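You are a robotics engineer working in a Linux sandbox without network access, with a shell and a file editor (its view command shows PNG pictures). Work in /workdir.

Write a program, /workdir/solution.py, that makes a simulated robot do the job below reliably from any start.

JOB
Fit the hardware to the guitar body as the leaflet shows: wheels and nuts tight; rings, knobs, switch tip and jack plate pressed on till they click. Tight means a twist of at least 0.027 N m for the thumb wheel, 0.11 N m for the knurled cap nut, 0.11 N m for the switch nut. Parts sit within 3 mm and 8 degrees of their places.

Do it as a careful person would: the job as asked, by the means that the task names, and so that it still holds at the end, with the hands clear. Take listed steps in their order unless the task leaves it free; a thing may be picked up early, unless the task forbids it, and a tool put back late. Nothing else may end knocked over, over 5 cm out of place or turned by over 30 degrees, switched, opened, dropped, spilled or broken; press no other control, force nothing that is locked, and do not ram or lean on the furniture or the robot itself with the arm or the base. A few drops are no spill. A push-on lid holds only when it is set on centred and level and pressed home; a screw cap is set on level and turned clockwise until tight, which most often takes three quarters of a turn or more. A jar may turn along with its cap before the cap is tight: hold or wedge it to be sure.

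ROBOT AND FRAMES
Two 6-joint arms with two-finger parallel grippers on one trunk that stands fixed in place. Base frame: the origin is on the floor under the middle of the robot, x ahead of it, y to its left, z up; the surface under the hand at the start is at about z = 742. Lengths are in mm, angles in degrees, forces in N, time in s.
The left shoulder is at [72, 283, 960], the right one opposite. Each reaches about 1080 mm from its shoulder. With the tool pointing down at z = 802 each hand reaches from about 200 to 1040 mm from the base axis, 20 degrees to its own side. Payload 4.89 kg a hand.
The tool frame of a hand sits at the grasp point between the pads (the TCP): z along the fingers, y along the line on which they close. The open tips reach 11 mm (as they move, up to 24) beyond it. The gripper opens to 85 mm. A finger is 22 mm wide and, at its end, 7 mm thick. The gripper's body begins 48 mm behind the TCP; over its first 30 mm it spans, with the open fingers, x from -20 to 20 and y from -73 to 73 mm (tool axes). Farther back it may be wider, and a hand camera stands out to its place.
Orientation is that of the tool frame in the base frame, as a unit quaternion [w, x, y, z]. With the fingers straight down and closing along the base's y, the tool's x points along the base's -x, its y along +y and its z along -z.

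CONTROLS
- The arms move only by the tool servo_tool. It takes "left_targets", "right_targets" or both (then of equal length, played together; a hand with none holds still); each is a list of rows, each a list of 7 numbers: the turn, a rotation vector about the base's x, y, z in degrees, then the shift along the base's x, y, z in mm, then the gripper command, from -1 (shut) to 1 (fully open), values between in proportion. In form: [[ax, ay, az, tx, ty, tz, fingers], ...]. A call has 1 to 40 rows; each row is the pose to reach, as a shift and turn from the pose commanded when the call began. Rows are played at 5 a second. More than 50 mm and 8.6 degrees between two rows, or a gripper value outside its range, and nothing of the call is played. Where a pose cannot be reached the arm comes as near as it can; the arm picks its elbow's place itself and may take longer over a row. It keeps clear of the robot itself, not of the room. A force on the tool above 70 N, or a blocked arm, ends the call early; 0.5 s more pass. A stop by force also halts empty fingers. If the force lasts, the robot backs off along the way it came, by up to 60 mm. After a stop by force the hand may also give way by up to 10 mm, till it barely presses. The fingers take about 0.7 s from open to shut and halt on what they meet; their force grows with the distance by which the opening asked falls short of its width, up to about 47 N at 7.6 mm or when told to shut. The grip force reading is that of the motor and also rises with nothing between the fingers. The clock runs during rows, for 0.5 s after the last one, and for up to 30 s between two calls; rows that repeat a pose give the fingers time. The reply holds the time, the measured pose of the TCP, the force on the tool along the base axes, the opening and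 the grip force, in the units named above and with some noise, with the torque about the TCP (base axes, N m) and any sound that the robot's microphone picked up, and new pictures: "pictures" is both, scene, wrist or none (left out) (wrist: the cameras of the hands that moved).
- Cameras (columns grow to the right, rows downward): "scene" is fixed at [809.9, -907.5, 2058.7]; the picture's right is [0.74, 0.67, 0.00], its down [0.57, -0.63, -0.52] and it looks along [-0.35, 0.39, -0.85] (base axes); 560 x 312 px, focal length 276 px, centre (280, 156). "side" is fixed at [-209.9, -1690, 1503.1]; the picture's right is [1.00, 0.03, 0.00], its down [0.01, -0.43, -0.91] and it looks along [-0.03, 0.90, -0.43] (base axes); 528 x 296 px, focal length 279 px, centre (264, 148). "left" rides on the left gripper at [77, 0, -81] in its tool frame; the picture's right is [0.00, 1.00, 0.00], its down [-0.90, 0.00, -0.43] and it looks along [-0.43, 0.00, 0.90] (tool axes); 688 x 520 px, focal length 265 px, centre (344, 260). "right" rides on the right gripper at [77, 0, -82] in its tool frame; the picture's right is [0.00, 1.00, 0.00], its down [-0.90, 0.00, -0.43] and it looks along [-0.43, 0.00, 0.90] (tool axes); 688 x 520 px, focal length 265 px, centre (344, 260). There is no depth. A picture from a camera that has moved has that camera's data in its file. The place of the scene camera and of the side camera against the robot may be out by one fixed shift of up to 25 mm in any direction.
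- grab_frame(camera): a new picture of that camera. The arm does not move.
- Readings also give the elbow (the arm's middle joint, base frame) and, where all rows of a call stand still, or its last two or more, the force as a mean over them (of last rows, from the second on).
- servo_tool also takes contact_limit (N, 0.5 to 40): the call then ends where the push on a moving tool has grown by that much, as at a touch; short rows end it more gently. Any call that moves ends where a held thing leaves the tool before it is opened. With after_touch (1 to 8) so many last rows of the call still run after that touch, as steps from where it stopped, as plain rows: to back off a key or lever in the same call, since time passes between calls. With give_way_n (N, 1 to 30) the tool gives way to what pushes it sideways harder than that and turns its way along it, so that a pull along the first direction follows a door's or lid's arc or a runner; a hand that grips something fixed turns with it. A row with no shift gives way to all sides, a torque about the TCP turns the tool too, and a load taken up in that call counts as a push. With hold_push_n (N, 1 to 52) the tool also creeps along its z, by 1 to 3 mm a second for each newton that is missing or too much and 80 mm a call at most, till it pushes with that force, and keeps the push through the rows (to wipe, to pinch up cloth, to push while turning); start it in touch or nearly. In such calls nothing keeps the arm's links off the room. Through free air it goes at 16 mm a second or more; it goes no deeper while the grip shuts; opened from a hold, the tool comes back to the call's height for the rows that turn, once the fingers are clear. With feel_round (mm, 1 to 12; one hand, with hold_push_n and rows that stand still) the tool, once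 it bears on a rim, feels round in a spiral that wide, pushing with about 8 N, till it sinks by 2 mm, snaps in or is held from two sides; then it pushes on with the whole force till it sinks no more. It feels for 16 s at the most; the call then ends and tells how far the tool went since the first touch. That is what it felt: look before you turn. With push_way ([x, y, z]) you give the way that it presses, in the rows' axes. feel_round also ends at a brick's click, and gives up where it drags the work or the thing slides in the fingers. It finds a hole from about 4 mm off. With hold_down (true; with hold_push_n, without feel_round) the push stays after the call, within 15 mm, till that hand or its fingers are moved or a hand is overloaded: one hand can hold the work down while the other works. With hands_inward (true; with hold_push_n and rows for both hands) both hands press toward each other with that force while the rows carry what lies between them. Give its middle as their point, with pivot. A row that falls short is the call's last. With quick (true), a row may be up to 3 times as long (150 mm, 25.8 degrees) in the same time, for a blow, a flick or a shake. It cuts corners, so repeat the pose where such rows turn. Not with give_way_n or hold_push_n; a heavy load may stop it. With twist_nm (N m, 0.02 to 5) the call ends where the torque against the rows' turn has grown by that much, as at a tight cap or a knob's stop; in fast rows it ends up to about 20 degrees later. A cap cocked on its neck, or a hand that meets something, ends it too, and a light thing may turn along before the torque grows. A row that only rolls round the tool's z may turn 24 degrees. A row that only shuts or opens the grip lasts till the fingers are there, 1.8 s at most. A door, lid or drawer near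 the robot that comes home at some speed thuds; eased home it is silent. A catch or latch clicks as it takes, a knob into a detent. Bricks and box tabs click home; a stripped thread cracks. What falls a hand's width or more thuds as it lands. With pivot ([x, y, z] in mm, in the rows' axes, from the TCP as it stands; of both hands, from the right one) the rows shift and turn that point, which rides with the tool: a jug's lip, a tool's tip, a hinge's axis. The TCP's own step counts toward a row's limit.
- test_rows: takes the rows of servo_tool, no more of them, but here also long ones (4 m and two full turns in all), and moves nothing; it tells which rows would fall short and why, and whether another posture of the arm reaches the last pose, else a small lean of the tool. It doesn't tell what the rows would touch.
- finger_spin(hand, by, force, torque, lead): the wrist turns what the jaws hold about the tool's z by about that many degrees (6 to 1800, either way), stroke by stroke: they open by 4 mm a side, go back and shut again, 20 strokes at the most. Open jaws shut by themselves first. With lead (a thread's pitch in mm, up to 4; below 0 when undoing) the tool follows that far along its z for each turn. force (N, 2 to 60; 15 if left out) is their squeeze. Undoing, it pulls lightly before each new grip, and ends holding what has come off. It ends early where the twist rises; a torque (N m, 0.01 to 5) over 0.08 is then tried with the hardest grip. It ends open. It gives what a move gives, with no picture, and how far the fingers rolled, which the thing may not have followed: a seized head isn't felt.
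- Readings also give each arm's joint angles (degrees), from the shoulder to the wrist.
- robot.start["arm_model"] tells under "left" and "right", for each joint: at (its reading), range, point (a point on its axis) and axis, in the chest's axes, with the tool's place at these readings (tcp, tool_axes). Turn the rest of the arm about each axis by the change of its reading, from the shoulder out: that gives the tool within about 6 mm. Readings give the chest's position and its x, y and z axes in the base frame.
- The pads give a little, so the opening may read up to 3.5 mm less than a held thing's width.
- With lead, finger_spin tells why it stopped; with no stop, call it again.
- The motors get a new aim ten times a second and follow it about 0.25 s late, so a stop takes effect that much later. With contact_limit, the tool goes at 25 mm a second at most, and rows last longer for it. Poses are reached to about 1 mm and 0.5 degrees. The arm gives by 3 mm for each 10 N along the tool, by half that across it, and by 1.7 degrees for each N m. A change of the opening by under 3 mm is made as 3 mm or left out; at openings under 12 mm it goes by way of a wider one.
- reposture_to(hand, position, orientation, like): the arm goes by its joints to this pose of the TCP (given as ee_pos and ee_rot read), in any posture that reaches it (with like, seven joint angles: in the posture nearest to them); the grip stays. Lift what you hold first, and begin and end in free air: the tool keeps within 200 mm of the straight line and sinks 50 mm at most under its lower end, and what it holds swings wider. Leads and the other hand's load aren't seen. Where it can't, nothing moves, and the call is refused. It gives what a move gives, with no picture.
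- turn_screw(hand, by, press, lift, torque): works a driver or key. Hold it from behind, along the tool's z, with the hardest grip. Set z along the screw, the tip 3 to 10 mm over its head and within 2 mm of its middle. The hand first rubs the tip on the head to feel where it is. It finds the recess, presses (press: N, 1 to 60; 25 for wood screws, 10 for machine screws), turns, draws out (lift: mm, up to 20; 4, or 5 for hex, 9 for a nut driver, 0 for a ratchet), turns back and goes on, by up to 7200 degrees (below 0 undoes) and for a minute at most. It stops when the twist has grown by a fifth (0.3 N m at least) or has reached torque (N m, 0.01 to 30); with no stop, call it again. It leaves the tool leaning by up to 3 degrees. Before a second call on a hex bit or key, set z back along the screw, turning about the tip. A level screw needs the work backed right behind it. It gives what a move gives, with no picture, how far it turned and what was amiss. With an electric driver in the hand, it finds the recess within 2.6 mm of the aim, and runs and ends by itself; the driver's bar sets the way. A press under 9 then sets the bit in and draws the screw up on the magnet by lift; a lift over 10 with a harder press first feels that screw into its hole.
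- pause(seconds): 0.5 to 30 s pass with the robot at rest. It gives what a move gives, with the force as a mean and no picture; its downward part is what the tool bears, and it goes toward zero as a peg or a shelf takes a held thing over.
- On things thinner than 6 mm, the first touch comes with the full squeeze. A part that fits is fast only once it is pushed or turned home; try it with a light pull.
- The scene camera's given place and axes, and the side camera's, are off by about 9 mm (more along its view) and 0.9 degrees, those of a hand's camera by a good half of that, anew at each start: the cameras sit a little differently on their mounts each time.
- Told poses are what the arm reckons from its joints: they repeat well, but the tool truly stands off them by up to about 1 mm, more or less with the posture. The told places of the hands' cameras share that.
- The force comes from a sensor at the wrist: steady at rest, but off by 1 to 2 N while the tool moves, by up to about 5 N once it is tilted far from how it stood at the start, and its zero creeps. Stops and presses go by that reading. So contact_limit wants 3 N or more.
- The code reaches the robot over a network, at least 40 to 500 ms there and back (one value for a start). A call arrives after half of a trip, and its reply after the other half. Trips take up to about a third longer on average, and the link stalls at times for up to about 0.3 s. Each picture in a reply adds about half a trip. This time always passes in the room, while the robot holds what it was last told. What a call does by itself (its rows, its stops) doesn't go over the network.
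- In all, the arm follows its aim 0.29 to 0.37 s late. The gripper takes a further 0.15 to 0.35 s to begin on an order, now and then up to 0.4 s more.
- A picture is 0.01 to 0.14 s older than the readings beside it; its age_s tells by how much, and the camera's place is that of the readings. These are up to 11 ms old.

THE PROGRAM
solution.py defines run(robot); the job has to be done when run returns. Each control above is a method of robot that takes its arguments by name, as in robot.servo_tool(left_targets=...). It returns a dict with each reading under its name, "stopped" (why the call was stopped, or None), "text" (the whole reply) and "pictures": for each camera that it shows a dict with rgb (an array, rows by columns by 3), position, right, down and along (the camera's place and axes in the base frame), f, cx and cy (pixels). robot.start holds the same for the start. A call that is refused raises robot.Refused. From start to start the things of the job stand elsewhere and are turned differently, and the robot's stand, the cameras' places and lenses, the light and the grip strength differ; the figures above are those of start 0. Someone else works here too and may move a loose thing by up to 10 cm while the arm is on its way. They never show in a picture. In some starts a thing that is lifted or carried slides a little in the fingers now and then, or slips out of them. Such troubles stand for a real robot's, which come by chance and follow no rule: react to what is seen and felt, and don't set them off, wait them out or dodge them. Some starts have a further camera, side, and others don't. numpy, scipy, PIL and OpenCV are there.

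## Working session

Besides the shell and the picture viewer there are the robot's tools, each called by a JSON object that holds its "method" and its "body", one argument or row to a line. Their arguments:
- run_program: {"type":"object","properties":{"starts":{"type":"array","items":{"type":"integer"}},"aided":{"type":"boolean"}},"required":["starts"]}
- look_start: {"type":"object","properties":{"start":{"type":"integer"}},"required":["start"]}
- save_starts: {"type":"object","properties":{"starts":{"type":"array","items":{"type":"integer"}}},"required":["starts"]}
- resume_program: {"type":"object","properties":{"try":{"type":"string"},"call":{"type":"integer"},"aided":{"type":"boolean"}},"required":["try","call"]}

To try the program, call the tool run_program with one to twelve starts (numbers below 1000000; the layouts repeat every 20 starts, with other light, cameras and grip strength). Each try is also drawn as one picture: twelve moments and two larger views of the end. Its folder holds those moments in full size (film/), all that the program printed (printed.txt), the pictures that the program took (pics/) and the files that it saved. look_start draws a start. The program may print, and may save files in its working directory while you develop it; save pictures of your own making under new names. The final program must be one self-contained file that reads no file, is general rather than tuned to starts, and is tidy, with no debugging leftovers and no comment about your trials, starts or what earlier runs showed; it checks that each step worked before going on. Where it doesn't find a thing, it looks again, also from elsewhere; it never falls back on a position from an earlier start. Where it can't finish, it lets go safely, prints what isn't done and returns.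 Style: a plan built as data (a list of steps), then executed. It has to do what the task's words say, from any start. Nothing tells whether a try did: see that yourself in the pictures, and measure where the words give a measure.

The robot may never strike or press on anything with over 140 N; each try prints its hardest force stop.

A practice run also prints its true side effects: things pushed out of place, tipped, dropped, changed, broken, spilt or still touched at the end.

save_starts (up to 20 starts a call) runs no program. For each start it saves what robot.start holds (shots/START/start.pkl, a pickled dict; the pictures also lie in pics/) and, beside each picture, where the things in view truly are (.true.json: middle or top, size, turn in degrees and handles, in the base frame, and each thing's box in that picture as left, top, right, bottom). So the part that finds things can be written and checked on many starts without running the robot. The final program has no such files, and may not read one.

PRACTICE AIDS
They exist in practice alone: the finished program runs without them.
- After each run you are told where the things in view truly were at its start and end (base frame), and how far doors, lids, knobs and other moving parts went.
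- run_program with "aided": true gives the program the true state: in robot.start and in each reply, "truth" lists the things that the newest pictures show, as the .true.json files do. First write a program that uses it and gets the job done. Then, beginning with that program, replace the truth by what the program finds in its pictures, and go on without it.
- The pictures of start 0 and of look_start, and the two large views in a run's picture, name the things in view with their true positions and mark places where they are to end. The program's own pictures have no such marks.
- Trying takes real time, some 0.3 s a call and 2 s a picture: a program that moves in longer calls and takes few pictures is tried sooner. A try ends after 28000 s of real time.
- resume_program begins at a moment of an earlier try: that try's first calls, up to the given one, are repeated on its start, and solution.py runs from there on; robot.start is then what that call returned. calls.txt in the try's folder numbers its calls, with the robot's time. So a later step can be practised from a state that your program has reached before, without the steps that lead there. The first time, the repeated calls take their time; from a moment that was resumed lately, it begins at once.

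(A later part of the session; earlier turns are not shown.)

```bash
cd /workdir; cat src/90_plan.py src/80_fit.py
```

```text
# ---------------------------------------------------------------- the plan

# home:  where on the board the part is kept; place: where on the body it goes
# meets, rests, seat: the height of its foot as it meets its place, as far as it sinks by itself, and at home
# twist, pitch: how many N m make it tight, and how far one turn takes it
Step = namedtuple('Step', 'kind home place meets rests seat finish twist pitch', defaults=[0, 0])

PLAN = [
    Step(TAILPIECE, (-117.4, 310), (0, 137), 18, 3.5, 3.5, 'lay'),
    Step(WHEEL, (-125, -250), POSTS[1], 16.6, 5, 2.2, 'screw', 0.027, 0.8),
    Step(WHEEL, (-125, -315), POSTS[0], 16.6, 5, 2.2, 'screw', 0.027, 0.8),
    Step(BRIDGE, (-65.4, 310), (0, 95), 16.6, 7.2, 7.2, 'lay'),
    Step(CAP_NUT, (-60, -250), STUDS[1], 18, 17.5, 10.1, 'screw', 0.11, 1.5),
    Step(CAP_NUT, (-60, -315), STUDS[0], 18, 17.5, 10.1, 'screw', 0.11, 1.5),
    Step(SILVER_PICKUP, (6, 250), (0, 48), 0, -16, -16, 'lay'),
    Step(BLACK_PICKUP, (75, 250), (0, -12), 0, -16, -16, 'lay'),
    Step(WHITE_PICKUP, (135, 250), (0, -66), 0, -16, -16, 'lay'),
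    Step(WIDE_RING, (6.5, 372.6), (0, 48), 10, 2, 0, 'press'),
    Step(NARROW_RING, (75.3, 372.6), (0, -12), 10, 2, 0, 'press'),
    Step(NARROW_RING, (135.3, 372.6), (0, -66), 10, 2, 0, 'press'),
    Step(JACK_PLATE, (70, -380), (-86, 157), 0, -9, -14.5, 'press'),
    Step(WASHER, (-125, -380), SWITCH, 22.2, 0, 0, 'lay'),
    Step(SWITCH_NUT, (-60, -380), SWITCH, 22.2, 8.2, 1.6, 'screw', 0.11, 1),
    Step(SWITCH_TIP, (5, -380), SWITCH, 22.2, 20, 14.5, 'press'),
    Step(CREAM_KNOB, (70, -250), OUTER_POTS[0], 14.1, 5, 3, 'press'),
    Step(CREAM_KNOB, (70, -315), OUTER_POTS[1], 14.1, 5, 3, 'press'),
    Step(BLACK_KNOB, (5, -250), INNER_POTS[0], 14.1, 5, 3, 'press'),
    Step(BLACK_KNOB, (5, -315), INNER_POTS[1], 14.1, 5, 3, 'press'),
]


def take_stock(bench):
    """Lists the parts, and looks for those that tend to lie about."""
    shapes = {kind.name: Shape(kind, bench.scale) for kind, *_ in PLAN}
    bench.parts = [Part(step, shapes[step.kind.name], bench.home(step)) for step in PLAN]
    for part in bench.parts:
        if part.step.kind is JACK_PLATE:
            confirm(bench, part, close_views(bench, bench.nearest_worker(part.last_seen), part.last_seen, 45))
        if part.pose is None:
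            hunt(bench, part, nearby=False)


def run(robot):
    bench = Bench(robot)
    try:
        find_body(bench)
        take_stock(bench)
        while waiting := [part for part in bench.parts if not part.fitted]:
            fit(bench, waiting[0])
    except (Trouble, robot.Refused) as trouble:
        print(f'Stopped: {trouble}.')
        with contextlib.suppress(Trouble, robot.Refused):
            recover(bench)
    for arm in bench.arms:
        withdraw(bench, arm)
    undone = [step.kind.name for step, part in itertools.zip_longest(PLAN, bench.parts) if not (part and part.fitted)]
    print('Not fitted: ' + ', '.join(undone) if undone else 'All parts are fitted.')


# ---------------------------------------------------------------- handling the parts

SCREWING_ROLL = -75
ATTEMPTS = 14


def take(bench, part, grasp):
    """Closes the hand on the part; for one that lies low, the fingertips first feel for the top it lies on."""
    arm, is_low = grasp.arm, grasp.bite < 2
    part.tried.append(grasp.tool)
    arm.fingers = grasp.opening
    bench.travel(arm, grasp.tool @ shift(z=-30), 8)
    if not arm.follow([grasp.tool @ shift(z=-3 * is_low)], 2.5, rest=2, contact_limit=5) and is_low:
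        arm.follow([grasp.tool @ shift(z=4)], 1, contact_limit=4)
    if length((arm.tool - grasp.tool)[:3, 3]) > 3:
        raise Trouble(f'the hand met something on its way down to the {part.name}')
    short = (inverse(arm.tool) @ grasp.tool)[:3, 3]
    arm.set_fingers(SHUT)
    note('took', part.name, arm.width, grasp.width, grasp.cost, grasp.direct, short, 'bite', grasp.bite, 'lean', round(angle(grasp.tool[:3, 2], -Z)), 'off', round(overhang(part.shape, grasp.hold)))  # dev
    part.pose = None
    if not -2.5 < arm.width - grasp.width < (2.5 if grasp.direct else 5):
        raise Trouble(f'the hand did not get hold of the {part.name}')
    arm.part, arm.hold = part, nudged(grasp.hold, short * (1, 0, 1))
    ease(arm)


def carry(bench, arm, goal):
    """Lifts the held part clear, unless something hangs on it, and brings the hand to the goal."""
    part, start = arm.part, arm.aim
    if arm.move_by(15 * Z, stride=3, rest=2, contact_limit=9) or arm.force[2] < -5:
        arm.follow([start], 2)
        let_go(arm)
        raise Trouble(f'the {part.name} did not come up by itself')
    bench.travel(arm, goal, 8)


def ease(arm):
    """Takes the push off the hand."""
    for _ in range(3):
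        if arm.force[2] > 4:
            arm.move_by(0.33 * arm.force[2] * Z, stride=8, rest=1)


def let_go(arm):
    """Opens the fingers a little, notes where their part then is, and draws the hand back."""
    ease(arm)
    if arm.part:
        arm.part.put(arm.tool @ arm.hold)
    arm.part = None
    if arm.fingers == SHUT:
        arm.set_fingers(arm.width + 7)
    arm.follow([arm.aim @ shift(z=-25)], 8)


def set_down(bench, arm):
    """Sets the held part down on a free spot, more upright than it lay."""
    part, tool = arm.part, best_spot(bench, arm)
    carry(bench, arm, pose(arm.aim[:3, :3], tool[:3, 3] + 25 * Z))
    bench.travel(arm, nudged(tool, 15 * Z), 8)
    arm.follow([nudged(tool, -Z)], 1.5, contact_limit=3)
    arm.move_by(1.5 * Z)
    let_go(arm)
    if lean(part.pose) > 3:
        part.pose = None


def size_up(bench, part):
    """Looks closely at the part with the hand that suits it best, and chooses the grasp."""
    grasp = choose_grasp(bench, part, bench.workers)
    arm = grasp.arm if grasp else bench.nearest_worker(part.last_seen)
    if not confirm(bench, part, close_views(bench, arm, part.last_seen, arm.posture(grasp.tool)[1] if grasp else 45)):
        raise Trouble(f'the {part.name} is not where it was')
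    return choose_grasp(bench, part, [arm])


def check_hold(arm, view):
    """Corrects the part's pose in the hand if it has slid between the pads."""
    shape = arm.part.shape

    def slid(values):
        return shape.moved(arm.hold, (values[0], 0, values[1]), values[2] * Y)

    values, supports = align(shape, [view], lambda values, _: arm.tool @ slid(values), (1.5, 1.5, 4),
                             (4, 3, 3, 2, 2, 1.5, 1, 1))
    before, after = (view.project(apply(arm.tool @ hold, shape.hull)) for hold in (arm.hold, slid(values)))
    note('hold', arm.part, supports[0].mean(), arm.tool @ arm.hold, arm.tool @ slid(values), [view], values, length(after - before).mean().round(1))  # dev
    if length(after - before).mean() > 2:
        arm.hold = slid(values)


def foot_height(bench, frame):
    """How high a part's foot is above the body's top, at scale 1."""
    return (inverse(bench.body) @ frame)[2, 3] / bench.scale


def insert(bench, arm):
    """Brings the held part over its place, lets it down onto it, and lets go."""
    part, step = arm.part, arm.part.step
    turned = placing(bench, bench.relief(), arm, part, arm.hold)

    def tool(height):
        return bench.place(step, height) @ turned @ inverse(arm.hold)

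    def foot():
        return foot_height(bench, arm.tool @ arm.hold)

    if turned is None:
        raise Trouble(f'the {part.name} sits badly in the hand')
    carry(bench, arm, tool(step.meets + 9))
    view = arm.look()
    follow_body(bench, [view])
    check_hold(arm, view)
    room = hand_room(bench.relief(), arm, tool(step.seat), (arm.width, arm.width + 7), 0)
    lowest = step.seat + max(0.8 - room, -1)
    arm.follow([tool(step.meets + 3)], 3, rest=2, contact_limit=5)
    note('over', (inverse(tool(step.meets + 3)) @ arm.tool)[:3, 3])  # dev
    arm.follow([tool(lowest)], 1.5, contact_limit=4)
    note('down', foot(), step.meets, step.rests, lowest)  # dev
    if foot() > max(step.rests, lowest) + 2:
        arm.push_down(7)
        note('pushed', foot())  # dev
    if foot() > step.meets - 1.5 > step.rests:
        arm.push_down(8, feel_round=3)
        note('felt', foot(), (inverse(tool(0)) @ arm.tool)[:2, 3], arm.stopped)  # dev
    if foot() > max(step.rests, lowest) + 3.5 and (step.finish != 'press' or foot() > step.meets - 1.5):
        raise Trouble(f'the {part.name} did not go onto its place')
    for force in (12, 18, 24):
        if step.finish == 'press' and room > 0.5 and overhang(part.shape, arm.hold) < 4 and 'snap' not in arm.heard:
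            arm.push_down(force)
            note('press', force, foot(), arm.heard)  # dev
    let_go(arm)


def square_hold(part):
    """The part's pose in a hand that has it upright and by its middle."""
    return shift(z=tip_depth(part.shape.across)) @ inverse(pose(np.c_[Y, X, -Z], part.shape.tips * Z))


def reach_over(bench, arm, part, opening):
    """Brings the empty hand over the part on its place; gives the hand's pose with the TCP on the body's top there."""
    step, hold = part.step, square_hold(part)
    turned = placing(bench, bench.relief(part), arm, part, hold)
    if turned is None:
        raise Trouble(f'the {arm.side} hand does not reach the place of the {part.name}')
    bench.travel(arm, bench.place(step, foot_height(bench, part.pose) + 25) @ turned @ inverse(hold), 4)
    follow_body(bench, [arm.look()])
    arm.set_fingers(opening)
    return bench.place(step, 0) @ turned @ pose(hold[:3, :3].T)


def lay(bench, arm, part):
    """A part that only lies on its place needs nothing more."""


def press(bench, arm, part):
    """Presses on the part's top with the fingertips, ever harder, until it has clicked."""
    if 'snap' in arm.heard:
        return
    opening = part.shape.across - 8
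    top = part.shape.hull[:, 2].max() + tip_depth(opening)
    tool = nudged(reach_over(bench, arm, part, opening), Z * (part.step.seat * bench.scale + top))
    arm.follow([nudged(tool, -5 * Z)], 1.5, contact_limit=4)
    for force in (12, 22, 32, 42, 52):
        if 'snap' not in arm.heard:
            arm.push_down(force)
            note('press top', force, (inverse(tool) @ arm.tool)[:3, 3], arm.heard)  # dev
    ease(arm)
    arm.set_fingers(arm.width + 5)
    arm.move_by(25 * Z, stride=8)


def screw(bench, arm, part):
    """Runs the part down its thread until the twist shows, twice over, that it is tight."""
    step, shape = part.step, part.shape
    height, was_tight = min(foot_height(bench, part.pose), step.rests + 0.5), False
    tool = nudged(reach_over(bench, arm, part, shape.across + 8), Z * (shape.tips + tip_depth(shape.across)))
    for _ in range(10):
        centred = tool[:3, 3] + Z * height * bench.scale
        arm.follow([pose(frame[:3, :3], centred) for frame in arm.turning(arm.aim, tool, 1)], 2.5, contact_limit=6)
        rolled, tight = arm.spin(150 if was_tight else 600, 1.6 * step.twist, step.pitch)
        note('spin', rolled, tight, height, (inverse(tool) @ arm.tool)[:3, 3], arm.stopped, arm.heard)  # dev
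        if tight and was_tight and rolled < 60:
            return let_go(arm)
        if 'nothing' in (arm.stopped or ''):
            break
        height, was_tight = max(height - step.pitch * rolled / 360, step.seat + 0.7), tight
    part.pose = None
    raise Trouble(f'the {part.name} did not come tight')


FINISHES = {'lay': lay, 'press': press, 'screw': screw}


def is_on_place(bench, part):
    """Whether the part is so far on its place that it only needs finishing."""
    step = part.step
    beside, above, askew = bench.misfit(part)
    highest = {'lay': 3, 'press': step.meets - step.seat - 1.5, 'screw': step.meets - step.seat + 3}[step.finish]
    return beside < 3 and above < highest and askew < (6 if step.finish == 'lay' else 15)


def check_seat(bench, arm, part):
    """Looks whether the part sits on its place, and whether those that lie loose next to it still do."""
    views = close_views(bench, arm, part.last_seen, arm.posture(arm.aim)[1])
    follow_body(bench, views)
    loose = [other for other in bench.parts if other.fitted and other.step.finish == 'lay'
             and length(np.subtract(other.step.place, part.step.place)) < 62]
    for each in [part] + loose:
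        each.put(bench.place(each.step, each.step.seat + 1))
        each.fitted = confirm(bench, each, views, FAINT) and np.all(np.less(bench.misfit(each), (3, 3, 7)))
        note('misfit', each.name, each.fitted, *(bench.misfit(each) if each.pose is not None else []))  # dev
    for each in [part] + loose:
        if not each.fitted:
            raise Trouble(f'the {each.name} does not sit on its place')


def attempt(bench, part):
    """One go at a step: it ends with the part fitted, or set down where it is easier to take."""
    for arm in bench.arms:
        arm.heard = ''
    if part.pose is None:
        hunt(bench, part)
    grasp = None if is_on_place(bench, part) else size_up(bench, part)
    arm = grasp.arm if grasp else bench.nearest_worker(part.last_seen)
    if not is_on_place(bench, part):
        if not grasp:
            raise Trouble(f'no hand can get at the {part.name}')
        take(bench, part, grasp)
        if not grasp.direct:
            return set_down(bench, arm)
        insert(bench, arm)
    FINISHES[part.step.finish](bench, arm, part)
    check_seat(bench, arm, part)


def recover(bench):
    """Frees the hands after a trouble, and sets down what they still hold."""
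    for arm in bench.workers:
        ease(arm)
        if arm.part:
            set_down(bench, arm)
        elif hand_room(bench.relief(), arm, arm.aim, (OPEN,), 8) < 20:
            let_go(arm)


def fit(bench, part):
    """Has one more go at a step, unless it has had enough."""
    part.attempts += 1
    if part.attempts > ATTEMPTS:
        raise Trouble(f'the {part.name} could not be fitted')
    try:
        recover(bench)
        note('STEP', part.name)  # dev
        attempt(bench, part)
    except (Trouble, bench.robot.Refused) as trouble:
        print(f'Trying again: {trouble}.')
        note('TROUBLE', trouble)  # dev


def withdraw(bench, arm):
    """Lets go of what the hand holds, on whatever is under it, and takes the hand out of the way."""
    with contextlib.suppress(Trouble, bench.robot.Refused):
        if arm.part:
            arm.move_by((bench.board[2, 3] - arm.aim[2, 3]) * Z, stride=2, contact_limit=4)
            let_go(arm)
    try:
        bench.park(arm)
    except (Trouble, bench.robot.Refused):
        arm.move_by(80 * Z)
```

```bash
cd /workdir; cat src/10_geometry.py src/20_catalogue.py src/30_arm.py
```

```text
"""Fits the hardware to the guitar body in the order of the leaflet.

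Things are found by laying the edges of simple solid models on the hand cameras' pictures.
Lengths are in mm and angles in degrees; a pose is a 4 x 4 matrix.
"""
import contextlib
import copy
import functools
import itertools
from collections import namedtuple

import cv2
import numpy as np
from scipy.interpolate import CubicSpline
from scipy.optimize import least_squares
from scipy.spatial.transform import Rotation

# ---------------------------------------------------------------- poses

X, Y, Z = np.eye(3)
FINGERS_DOWN = np.diag([-1.0, 1.0, -1.0, 1.0])


def pose(rotation=None, position=(0, 0, 0)):
    out = np.eye(4)
    if rotation is not None:
        out[:3, :3] = rotation
    out[:3, 3] = position
    return out


def shift(x=0.0, y=0.0, z=0.0):
    return pose(None, (x, y, z))


def scaling(scale):
    return pose(scale * np.eye(3))


def turn(vector):
    """The pose that turns about a rotation vector."""
    return pose(cv2.Rodrigues(np.radians(np.asarray(vector, float)))[0])


def turn_between(start, end):
    return Rotation.from_matrix(end[:3, :3] @ start[:3, :3].T).as_rotvec(degrees=True)


def nudged(start, move=(0, 0, 0), spin=(0, 0, 0)):
    """The pose moved along, and turned in its place about, the outer frame's axes."""
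    return pose(turn(spin)[:3, :3] @ start[:3, :3], start[:3, 3] + move)


def inverse(frame):
    return pose(frame[:3, :3].T, -frame[:3, :3].T @ frame[:3, 3])


def apply(frame, points):
    return np.asarray(points) @ frame[:3, :3].T + frame[:3, 3]


def length(vectors):
    return np.sqrt(np.sum(np.square(vectors), axis=-1))


def unit(vectors):
    return vectors / np.maximum(length(vectors), 1e-9)[..., None]


def angle(a, b):
    return np.degrees(np.arccos(np.clip(unit(a) @ unit(b), -1, 1)))


def heading(frame):
    return np.degrees(np.arctan2(frame[1, 0] - frame[0, 1], frame[0, 0] + frame[1, 1]))


def lean(frame):
    return angle(frame[:3, 2], Z)


# ---------------------------------------------------------------- solid models

class Prism(namedtuple('Prism', 'half_x half_y corner low high x y hollow')):
    """A rounded rectangle drawn out along z: a block, a cylinder, or a hole of that form."""

    @property
    def bounds(self):
        return np.array([(self.x - self.half_x, self.y - self.half_y, self.low),
                         (self.x + self.half_x, self.y + self.half_y, self.high)])

    def distance(self, points):
        """About how far the points lie outside (below zero: inside)."""
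        dx = np.abs(points[..., 0] - self.x) - (self.half_x - self.corner)
        dy = np.abs(points[..., 1] - self.y) - (self.half_y - self.corner)
        side = (np.sqrt(np.maximum(dx, 0) ** 2 + np.maximum(dy, 0) ** 2)
                + np.minimum(np.maximum(dx, dy), 0) - self.corner)
        return np.maximum(side, np.maximum(self.low - points[..., 2], points[..., 2] - self.high))

    def rim(self, spacing):
        """Points round the cross-section, and the outward normals there."""
        core = np.array([self.half_x, self.half_y]) - self.corner
        points, normals = [], []
        signs = np.array([(1, 1), (-1, 1), (-1, -1), (1, -1), (1, 1)])
        for k in range(4):
            count = max(int(round(self.corner * np.pi / 2 / spacing)), 1 if core.max() > 0 else 3)
            around = (k + (np.arange(count) + 0.5) / count) * np.pi / 2
            out = np.c_[np.cos(around), np.sin(around)]
            points.append(core * signs[k] + self.corner * out)
            normals.append(out)
            side = core * (signs[k + 1] - signs[k])
            count = int(round(length(side) / spacing))
            out = (signs[k] + signs[k + 1]) / 2
            points.append(core * signs[k] + self.corner * out + np.outer(np.arange(count) + 0.5, side) / max(count, 1))
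            normals.append(np.tile(out, (count, 1)))
        return np.vstack(points) + (self.x, self.y), np.vstack(normals)

    @functools.lru_cache(None)
    def corners(self):
        """A few points whose hull is about the prism."""
        around = np.radians([90 * quarter + step for quarter in range(4) for step in (0.01, 22.5, 45, 67.5, 89.99)])
        out = np.c_[np.cos(around), np.sin(around)]
        ring = np.sign(out) * (self.half_x - self.corner, self.half_y - self.corner) + self.corner * out
        return np.array([(x + self.x, y + self.y, z) for x, y in ring for z in (self.low, self.high)])

    def flanks(self, eye, spacing):
        """Points on the two upright lines along which the prism is seen edge-on."""
        core = np.array([self.half_x, self.half_y]) - self.corner
        eye = eye[:2] - (self.x, self.y)
        count = int((self.high - self.low) / spacing)
        heights = self.low + (np.arange(count) + 0.5) / max(count, 1) * (self.high - self.low)
        lines = [np.empty((0, 3))]
        for sx, sy in itertools.product((1, -1), repeat=2):
            towards = eye - core * (sx, sy)
            reach = np.hypot(*towards)
            if count and reach > self.corner + 1:
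                for way in (1, -1):
                    around = np.arctan2(towards[1], towards[0]) + way * np.arccos(self.corner / reach)
                    out = np.array([np.cos(around), np.sin(around)])
                    if out[0] * sx >= 0 and out[1] * sy >= 0:
                        foot = core * (sx, sy) + self.corner * out + (self.x, self.y)
                        lines.append(np.c_[np.tile(foot, (count, 1)), heights])
        return np.vstack(lines)


def block(size_x, size_y, corner, low, high, x=0.0, y=0.0, hollow=False):
    return Prism(size_x / 2, size_y / 2, min(corner, size_x / 2, size_y / 2), low, high, x, y, hollow)


def disc(diameter, low, high, x=0.0, y=0.0, hollow=False):
    return block(diameter, diameter, diameter, low, high, x, y, hollow)


class Solid:
    """Prisms less the hollow ones, with the edges that a camera sees of them."""

    def __init__(self, prisms, scale=1.0, spacing=1.5):
        self.prisms = [Prism(*(scale * v for v in p[:7]), p.hollow) for p in prisms]
        self.filled = [p for p in self.prisms if not p.hollow]
        self.spacing = spacing
        points, tangents, normals, facing = [], [], [], []
        for prism in self.prisms:
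            rim, out = prism.rim(spacing)
            flat = np.zeros(len(rim))
            for height, way in ((prism.low, -1), (prism.high, 1)):
                points.append(np.c_[rim, flat + height])
                tangents.append(np.c_[-out[:, 1], out[:, 0], flat])
                normals.append(np.c_[out, flat] * (-1 if prism.hollow else 1))
                facing.append(flat + way)
        self.points, self.tangents, self.normals, self.facing = map(
            np.concatenate, (points, tangents, normals, facing))
        self.middle = (self.points.min(0) + self.points.max(0)) / 2
        self.radius = length(self.points - self.middle).max()

    def distance(self, points):
        out = np.min([p.distance(points) for p in self.filled], axis=0)
        for prism in self.prisms:
            if prism.hollow:
                out = np.maximum(out, -prism.distance(points))
        return out

    def hides(self, points, eye):
        """Which of the points the solid hides from the eye, all in its own frame."""
        rays = eye - points + 1e-6
        hidden = np.zeros(len(points), bool)
        for prism in self.filled:
            crossings = (prism.bounds[:, None] - points) / rays
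            enter, leave = np.maximum(crossings.min(0).max(1), 0), crossings.max(0).min(1)
            near = (leave > enter + 1e-3) & ~hidden
            if near.any():
                steps = enter[near, None] + (leave - enter)[near, None] * (0.1, 0.3, 0.5, 0.7, 0.9)
                hidden[near] = (self.distance(points[near, None] + steps[..., None] * rays[near, None]) < -0.12).any(1)
        return hidden

    def edges(self, eye):
        """Points on the edges in sight, their tangents, and which of them lie on the outline."""
        towards = eye - self.points
        wall = np.sum(towards * self.normals, axis=1) > 0
        face = towards[:, 2] * self.facing > 0
        keep = wall | face
        flanks = np.vstack([p.flanks(eye, self.spacing) for p in self.filled])
        points = np.vstack([self.points[keep], flanks])
        tangents = np.vstack([self.tangents[keep], np.tile(Z, (len(flanks), 1))])
        outline = np.r_[(wall ^ face)[keep], np.ones(len(flanks), bool)]
        keep = ~self.hides(points, eye)
        return points[keep], tangents[keep], outline[keep]



# ---------------------------------------------------------------- the things, at scale 1

USUAL_SCALE = 0.96
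BODY_OUTLINE = [
    (28.6, -163.2), (39.0, -172.2), (50.1, -184.0), (62.1, -193.7), (80.7, -198.7), (101.7, -194.3),
    (118.9, -180.2), (130.8, -158.6), (133.9, -134.7), (130.3, -109.8), (121.4, -85.8), (110.7, -60.1),
    (104.8, -38.3), (103.4, -20.7), (106.3, 0.1), (115.1, 25.3), (128.9, 52.0), (142.8, 80.8), (149.4, 105.8),
    (151.4, 129.5), (148.7, 158.7), (138.6, 180.1), (122.3, 191.1), (101.4, 195.2), (80.4, 191.3), (58.5, 182.5),
    (37.0, 176.0), (12.3, 173.3), (-12.5, 176.2), (-36.3, 183.0), (-60.0, 191.4), (-87.2, 196.3), (-111.8, 191.1),
    (-130.7, 178.2), (-144.3, 155.5), (-151.5, 126.4), (-152.5, 98.4), (-146.6, 70.4), (-133.6, 43.0),
    (-118.0, 21.3), (-106.5, 1.8), (-102.0, -18.7), (-104.0, -39.3), (-111.8, -61.9), (-116.9, -86.0),
    (-111.8, -108.7), (-99.2, -122.6), (-80.9, -129.2), (-62.3, -132.6), (-48.0, -139.1), (-37.2, -149.1),
    (-28.6, -154.2)]
NECK_POCKET = [(-28.5, -91.5), (28.5, -91.5)]
BODY_THICKNESS = 42
CAVITIES = [block(71.6, 39.6, 3.3, -16, 0, 0, 48), block(71.6, 19.6, 10, -16, 0, 0, -12),
            block(71.6, 19.6, 10, -16, 0, 0, -66), disc(17.8, -16, 0, -86, 157)]


@functools.lru_cache(None)
def body_loops():
    """The edges of the body's top as closed chains of points: the outline, then the cavities."""
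    knots = np.r_[0, np.cumsum(length(np.diff(BODY_OUTLINE, axis=0)))]
    curve = CubicSpline(knots, BODY_OUTLINE)(np.arange(0, knots[-1], 3))
    corners = np.array([BODY_OUTLINE[-1], *NECK_POCKET, BODY_OUTLINE[0]])
    pocket = [np.linspace(a, b, 20, endpoint=False) for a, b in zip(corners, corners[1:])]
    loops = [np.vstack([curve, *pocket])] + [cavity.rim(1.5)[0] for cavity in CAVITIES]
    return [np.c_[loop, np.zeros(len(loop))] for loop in loops]


def pins(places, *steps):
    """Stepped pins, each step a (diameter, top), standing at the places."""
    lows = [0] + [top for _, top in steps]
    return [[disc(diameter, low, top, x, y) for (diameter, top), low in zip(steps, lows)] for x, y in places]


STUDS, POSTS, SWITCH = [(-41, 137), (41, 137)], [(-37, 95), (37, 95)], (-79, -78)
INNER_POTS, OUTER_POTS = [(-88, 98), (-88, 50)], [(-122, 122), (-124, 74)]
BODY_PINS = (pins(STUDS, (13.5, 3.5), (7.4, 18)) + pins(POSTS, (7.3, 2), (3.3, 16.6))
             + pins(INNER_POTS + OUTER_POTS, (11, 2), (5.7, 14.1))
             + pins([SWITCH], (10.1, 7.9), (5.5, 14), (3.2, 22.2)))


class BodyModel:
    """The edges of the guitar body's top and of the pins that stand on it."""

    def __init__(self, scale=1.0):
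        self.points = scale * np.vstack(body_loops())
        self.tangents = unit(np.vstack([np.roll(loop, -1, 0) - np.roll(loop, 1, 0) for loop in body_loops()]))
        self.pins = [Solid(pin, scale, 2) for pin in BODY_PINS]

    def edges(self, eye):
        own = self.points, self.tangents, np.ones(len(self.points), bool)
        return [np.concatenate(column) for column in zip(own, *(pin.edges(eye) for pin in self.pins))]


BOARD = block(340, 850, 8, -14, 0)

# The furniture keeps its size. It is given from the board's middle, with heights above the table.
TABLE = block(555, 940, 1, -1, 0, 62)
EASEL = [block(10, 110, 1, 0, 67 + 17 * k, 175 + 10 * k, y) for k in range(18) for y in (-165, -55, 55, 165)]
NEIGHBOURS = [block(450, 300, 1, 0, 45, -160, 635), block(240, 320, 1, 0, 90, 200, 637)]

# across:  the width between the pads, which close along the part's x
# tips:    how high above the part's foot the fingertips are to be
# turns:   in how many turns about its z the part looks the same (0: in all)
# rests:   the turns about its y in which it can lie
# shade:   1 for a light part, -1 for a dark one, 0 for one that mirrors
# rack:    what it is kept on, from the part's foot
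# marks:   what tells its top from its foot where the form doesn't
Kind = namedtuple('Kind', 'name prisms across tips turns rests shade rack marks', defaults=[(), ()])


def poles(*rows):
    return [disc(4, 26, 26.1, x, 10.4 * (k - 2.5)) for x in rows for k in range(6)]


def rails(width, apart):
    return [block(width, 6, 1, -7, 0, 0, y) for y in (-apart / 2, apart / 2)]


def peg(foot, pin, height):
    return [disc(foot, -7, 0), disc(pin, 0, height)]


NARROW_PICKUP = [block(18, 70, 9, 0, 7.5), block(18, 70, 9, 7.5, 25.7)]

TAILPIECE = Kind('tailpiece', [block(18, 99, 9, 0, 6.6), block(14, 60, 3, 6.6, 12.3),
                               disc(8.7, 0, 6.6, 0, -41, True), disc(8.7, 0, 6.6, 0, 41, True)],
                 18, 1, 2, (0, 90, 180), 0, rails(26, 44))
WHEEL = Kind('thumb wheel', [disc(16.1, 0, 5), disc(4.3, 0, 5, hollow=True)], 16.6, 0.3, 0, (0, 90), 0, peg(10, 3.3, 4))
BRIDGE = Kind('bridge', [block(12, 85, 4, 0, 8), block(3.3, 61, 0.5, 8, 11.5),
                         disc(4.8, 0, 8, 0, -37, True), disc(4.8, 0, 8, 0, 37, True)],
              12, 1, 2, (0, 90, 140), 0, rails(20, 44))
CAP_NUT = Kind('cap nut', [disc(14.7, 0, 13.7), disc(8.4, 0, 10, hollow=True)],
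               15.2, 7.5, 0, (0, 90, 180), 0, peg(12, 7, 8))
SILVER_PICKUP = Kind('silver pickup', [block(38, 70, 2.5, 0, 7.5), block(37.6, 69.6, 2.5, 7.5, 25.7)],
                     38, 18.5, 2, (0, 90, 180), 0, marks=poles(-9.5, 9.5))
BLACK_PICKUP = Kind('black pickup', NARROW_PICKUP, 18, 18.5, 2, (0, 90, 180), -1, marks=poles(0))
WHITE_PICKUP = BLACK_PICKUP._replace(name='white pickup', shade=1)
WIDE_RING = Kind('wide ring', [block(50, 90, 5, 0, 5), block(39.7, 71.6, 3.3, 0, 5, hollow=True)],
                 50, 1.3, 2, (0,), 1, rails(58, 80))
NARROW_RING = Kind('narrow ring', [block(30, 90, 5, 0, 5), block(19.6, 71.6, 10, 0, 5, hollow=True)],
                   30, 1.3, 2, (0,), 1, rails(38, 80))
JACK_PLATE = Kind('jack plate', [block(34, 34, 4, 14.5, 16.2), disc(16, 0, 14.5), disc(11, 16.2, 18.6),
                                 disc(6.4, 12, 18.6, hollow=True)], 34, 10.5, 4, (0, 58, 168), 0, [disc(25.6, -1.5, 14.5)])
WASHER = Kind('switch washer', [disc(33.6, 0, 1.6), disc(12.4, 0, 1.6, hollow=True)],
              34, -3, 0, (0,), 1, peg(24, 11, 5))
SWITCH_NUT = Kind('switch nut', [disc(18.2, 0, 5.8), disc(12.3, 0, 5.8, hollow=True)],
                  18.7, 1.8, 0, (0, 90), 0, peg(15, 11, 5))
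SWITCH_TIP = Kind('switch tip', [disc(9.3, 0, 12.6), disc(7.6, 12.6, 15), disc(4, 0, 8, hollow=True)],
                  9.8, 3, 0, (0, 90), 0, peg(8, 3, 6))
CREAM_KNOB = Kind('cream knob', [disc(21.2, 0, 14.4), disc(7, 0, 11, hollow=True)],
                  21.4, 3, 0, (0, 90, 180), 1, peg(14, 5.7, 8))
BLACK_KNOB = CREAM_KNOB._replace(name='black knob', shade=-1)


# ---------------------------------------------------------------- the arms

OPEN, SHUT = 85.0, 0.0


class Trouble(Exception):
    """Something did not go as it should."""


def tip_depth(width):
    """How far the fingertips reach beyond the TCP at this opening."""
    return np.sqrt(57.15 ** 2 - (width / 2 - 5.3) ** 2) - 33.05


def hand_pieces(width):
    """The corners of the convex pieces that make up the gripper, in the tool's frame."""
    gap, tip = width / 2, tip_depth(width)
    finger = [(11, [(gap, tip), (gap + 7, tip), (gap + 7, tip - 38), (gap, tip - 38)]),
              (7.5, [(gap + 7, tip - 3), (gap + 14, tip - 11), (gap + 18, tip - 42), (gap + 7, tip - 42)]),
              (18, [(gap + 1, tip - 45), (gap + 7, tip - 42), (gap + 15, tip - 46), (24, -78), (4, -78)]),
              (14, [(gap + 7, tip - 43), (gap + 30, tip - 45), (73, -88 - gap / 3), (30, -95)])]
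    palm = [(20, 20, -52), (32, 22, -70), (38, 36, -88)]
    pieces = [[(x, side * y, z) for x in (-half, half) for y, z in shape] for half, shape in finger for side in (1, -1)]
    pieces.append([(sx * x, sy * y, z) for sx in (1, -1) for sy in (1, -1) for x, y, z in palm])
    return [np.array(piece, float) for piece in pieces]


@functools.lru_cache(None)
def hand_points(width):
    """Points all over the gripper and its camera, in the tool's frame."""
    camera = np.array(list(itertools.product((50, 102), (-23, 23), (-118, -68))), float)
    flange = np.array(list(itertools.product((-38, 38), (-38, 38), (-200, -95))), float)
    points = [np.linspace(a, b, 7) for piece in hand_pieces(width) + [camera, flange]
              for a, b in itertools.combinations(piece, 2)]
    return np.unique(np.vstack(points).round(1), axis=0)


class Arm:
    """One arm: what it last read, what it can reach, its moves, and the part it holds with its pose in the hand."""

    BALL = 58 * unit(np.array([p for p in itertools.product((-1, 0, 1), repeat=3) if any(p)], float))

    def __init__(self, robot, side):
        self.robot, self.side = robot, side
        model = robot.start['arm_model'][side]
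        joints, across = np.array(model['point']), np.array(model['axis'][1])
        self.base = joints[0] + robot.start['chest position']
        self.offset = (joints[6] - joints[0]) @ across
        self.span = length(np.cross(joints[[3, 4]] - joints[[1, 3]], across)).sum()
        self.wrist, self.hand = np.abs(model['axis'][5:] @ (model['tcp'] - joints[5]))
        self.mount = np.eye(4)
        self.part, self.hold, self.heard = None, None, ''
        self.read(robot.start)
        self.aim, self.readings = self.tool, 1
        self.fingers = min(self.width, OPEN)

    def read(self, reply):
        w, x, y, z = reply[self.side + '_ee_rot']
        self.tool = pose(Rotation.from_quat([x, y, z, w]).as_matrix(), reply[self.side + '_ee_pos'])
        self.force = np.array(reply[self.side + '_force'])
        self.moment = np.array(reply[self.side + '_moment'])
        self.width = reply[self.side + '_gripper_width']
        self.stopped = reply['stopped'] or ('it fell short' if 'out of reach' in reply['text'] else None)
        self.heard += str(reply.get('heard') or '')
        note('read', self, reply)  # dev

    def posture(self, tool):
        """For a pose of the tool: the wrist's three joints, and the angle of the last."""
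        last = tool[:3, 3] - self.hand * tool[:3, 2]
        x, y, _ = last - self.base
        bearing = np.arctan2(y, x) - np.arcsin(self.offset / max(np.hypot(x, y), 200))
        across = np.array([-np.sin(bearing), np.cos(bearing), 0])
        link = unit(np.cross(tool[:3, 2], across))
        middle = last - self.wrist * link
        roll = np.degrees(np.arctan2(link @ tool[:3, 1], -link @ tool[:3, 0]))
        return np.array([middle - self.offset * across, middle, last]), roll

    def slack(self, tool):
        """About how many mm the pose lies inside the arm's reach."""
        joints, roll = self.posture(tool)
        first = joints[0] - self.base
        inner = length(first[:2]) + 0.55 * min(first[2], 160) - 177
        return min(self.span - 6 - length(first), inner, 10 * (168 - abs(roll)))

    def body_points(self, tool, width):
        wrist = self.posture(tool)[0][:, None] + self.BALL
        return np.vstack([apply(tool, hand_points(round(width))), *wrist])

    def turning(self, start, end, count):
        """Orientations from start to end, the way round that the last joint allows."""
        axis = np.cross(start[:3, 2], end[:3, 2])
        swing = unit(axis) * angle(start[:3, 2], end[:3, 2])
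        twist = heading(inverse(turn(swing) @ start) @ end)
        twist += 360 * round((self.posture(end)[1] - self.posture(start)[1] - twist) / 360)
        count = max(count, int((abs(twist) + length(swing)) / 8) + 1)
        return [turn(swing * t) @ start @ turn(Z * twist * t) for t in np.linspace(0, 1, count + 1)]

    def follow(self, path, stride=40.0, rest=0, **options):
        """Moves through the poses and rests some rows at the last; tells why it stopped early, if it did."""
        poses = []
        for start, end in zip([self.aim, *path], path):
            move, spin = end[:3, 3] - start[:3, 3], turn_between(start, end)
            count = int(max(length(move) / stride, length(spin) / 8.3)) + 1
            poses += [nudged(start, move * k / count, spin * k / count) for k in range(1, count + 1)]
        poses += poses[-1:] * rest
        while poses:
            rows = []
            for target in poses[:40]:
                spin = turn_between(self.aim, target)
                if length(spin) > 160 or rows and length(spin - rows[-1][:3]) > 8.5:
                    break
                rows.append([*spin, *(target - self.aim)[:3, 3], 2 * self.fingers / OPEN - 1])
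            self.read(self.robot.servo_tool(**{self.side + '_targets': np.round(rows, 4).tolist()}, **options))
            self.track(poses[len(rows) - 1], options)
            self.check_grip()
            poses = [] if self.stopped else poses[len(rows):]
        return self.stopped

    def track(self, target, options):
        """Keeps up with the commanded pose, which the rows count from and the readings scatter around."""
        if 'hold_push_n' in options:
            target = nudged(target, Z * (self.tool[2, 3] - 0.3 * self.force[2] - target[2, 3]))
            self.aim = nudged(target, (self.tool - target)[:3, 3] * (1, 1, 0)) if 'feel_round' in options else target
            self.readings = 1
            return
        move, spin = (self.tool - target)[:3, 3], turn_between(target, self.tool)
        self.readings = 1 if self.stopped or length(move) > 2 or length(spin) > 1.5 else min(self.readings + 1, 8)
        self.aim = nudged(target, move / self.readings, spin / self.readings)

    def check_grip(self):
        if self.part and ('left the tool' in (self.stopped or '') or self.width < 5):
            part, self.part = self.part, None
            part.last_seen = apply(self.tool @ self.hold, part.shape.middle)
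            raise Trouble(f'the {part.name} slipped out of the hand')

    def move_by(self, move, **options):
        return self.follow([nudged(self.aim, move)], **options)

    def set_fingers(self, width):
        self.fingers = float(np.clip(width, SHUT, OPEN))
        self.follow([self.aim], rest=2)

    def push_down(self, force, **options):
        self.follow([self.aim], rest=7, hold_push_n=force, push_way=[0, 0, -1], **options)

    def spin(self, by, torque, lead):
        """Turns what is between the jaws clockwise; tells how far, and whether the twist rose to the torque."""
        reply = self.robot.finger_spin(hand=self.side, by=by, force=18, torque=torque, lead=lead)
        self.read(reply)
        self.aim, self.readings, self.fingers = self.tool, 1, self.width
        return reply.get('fingers rolled', 0), 'twist' in (self.stopped or '')

    def look(self):
        return View(self.robot.grab_frame(camera=self.side)['pictures'][self.side], self)
```

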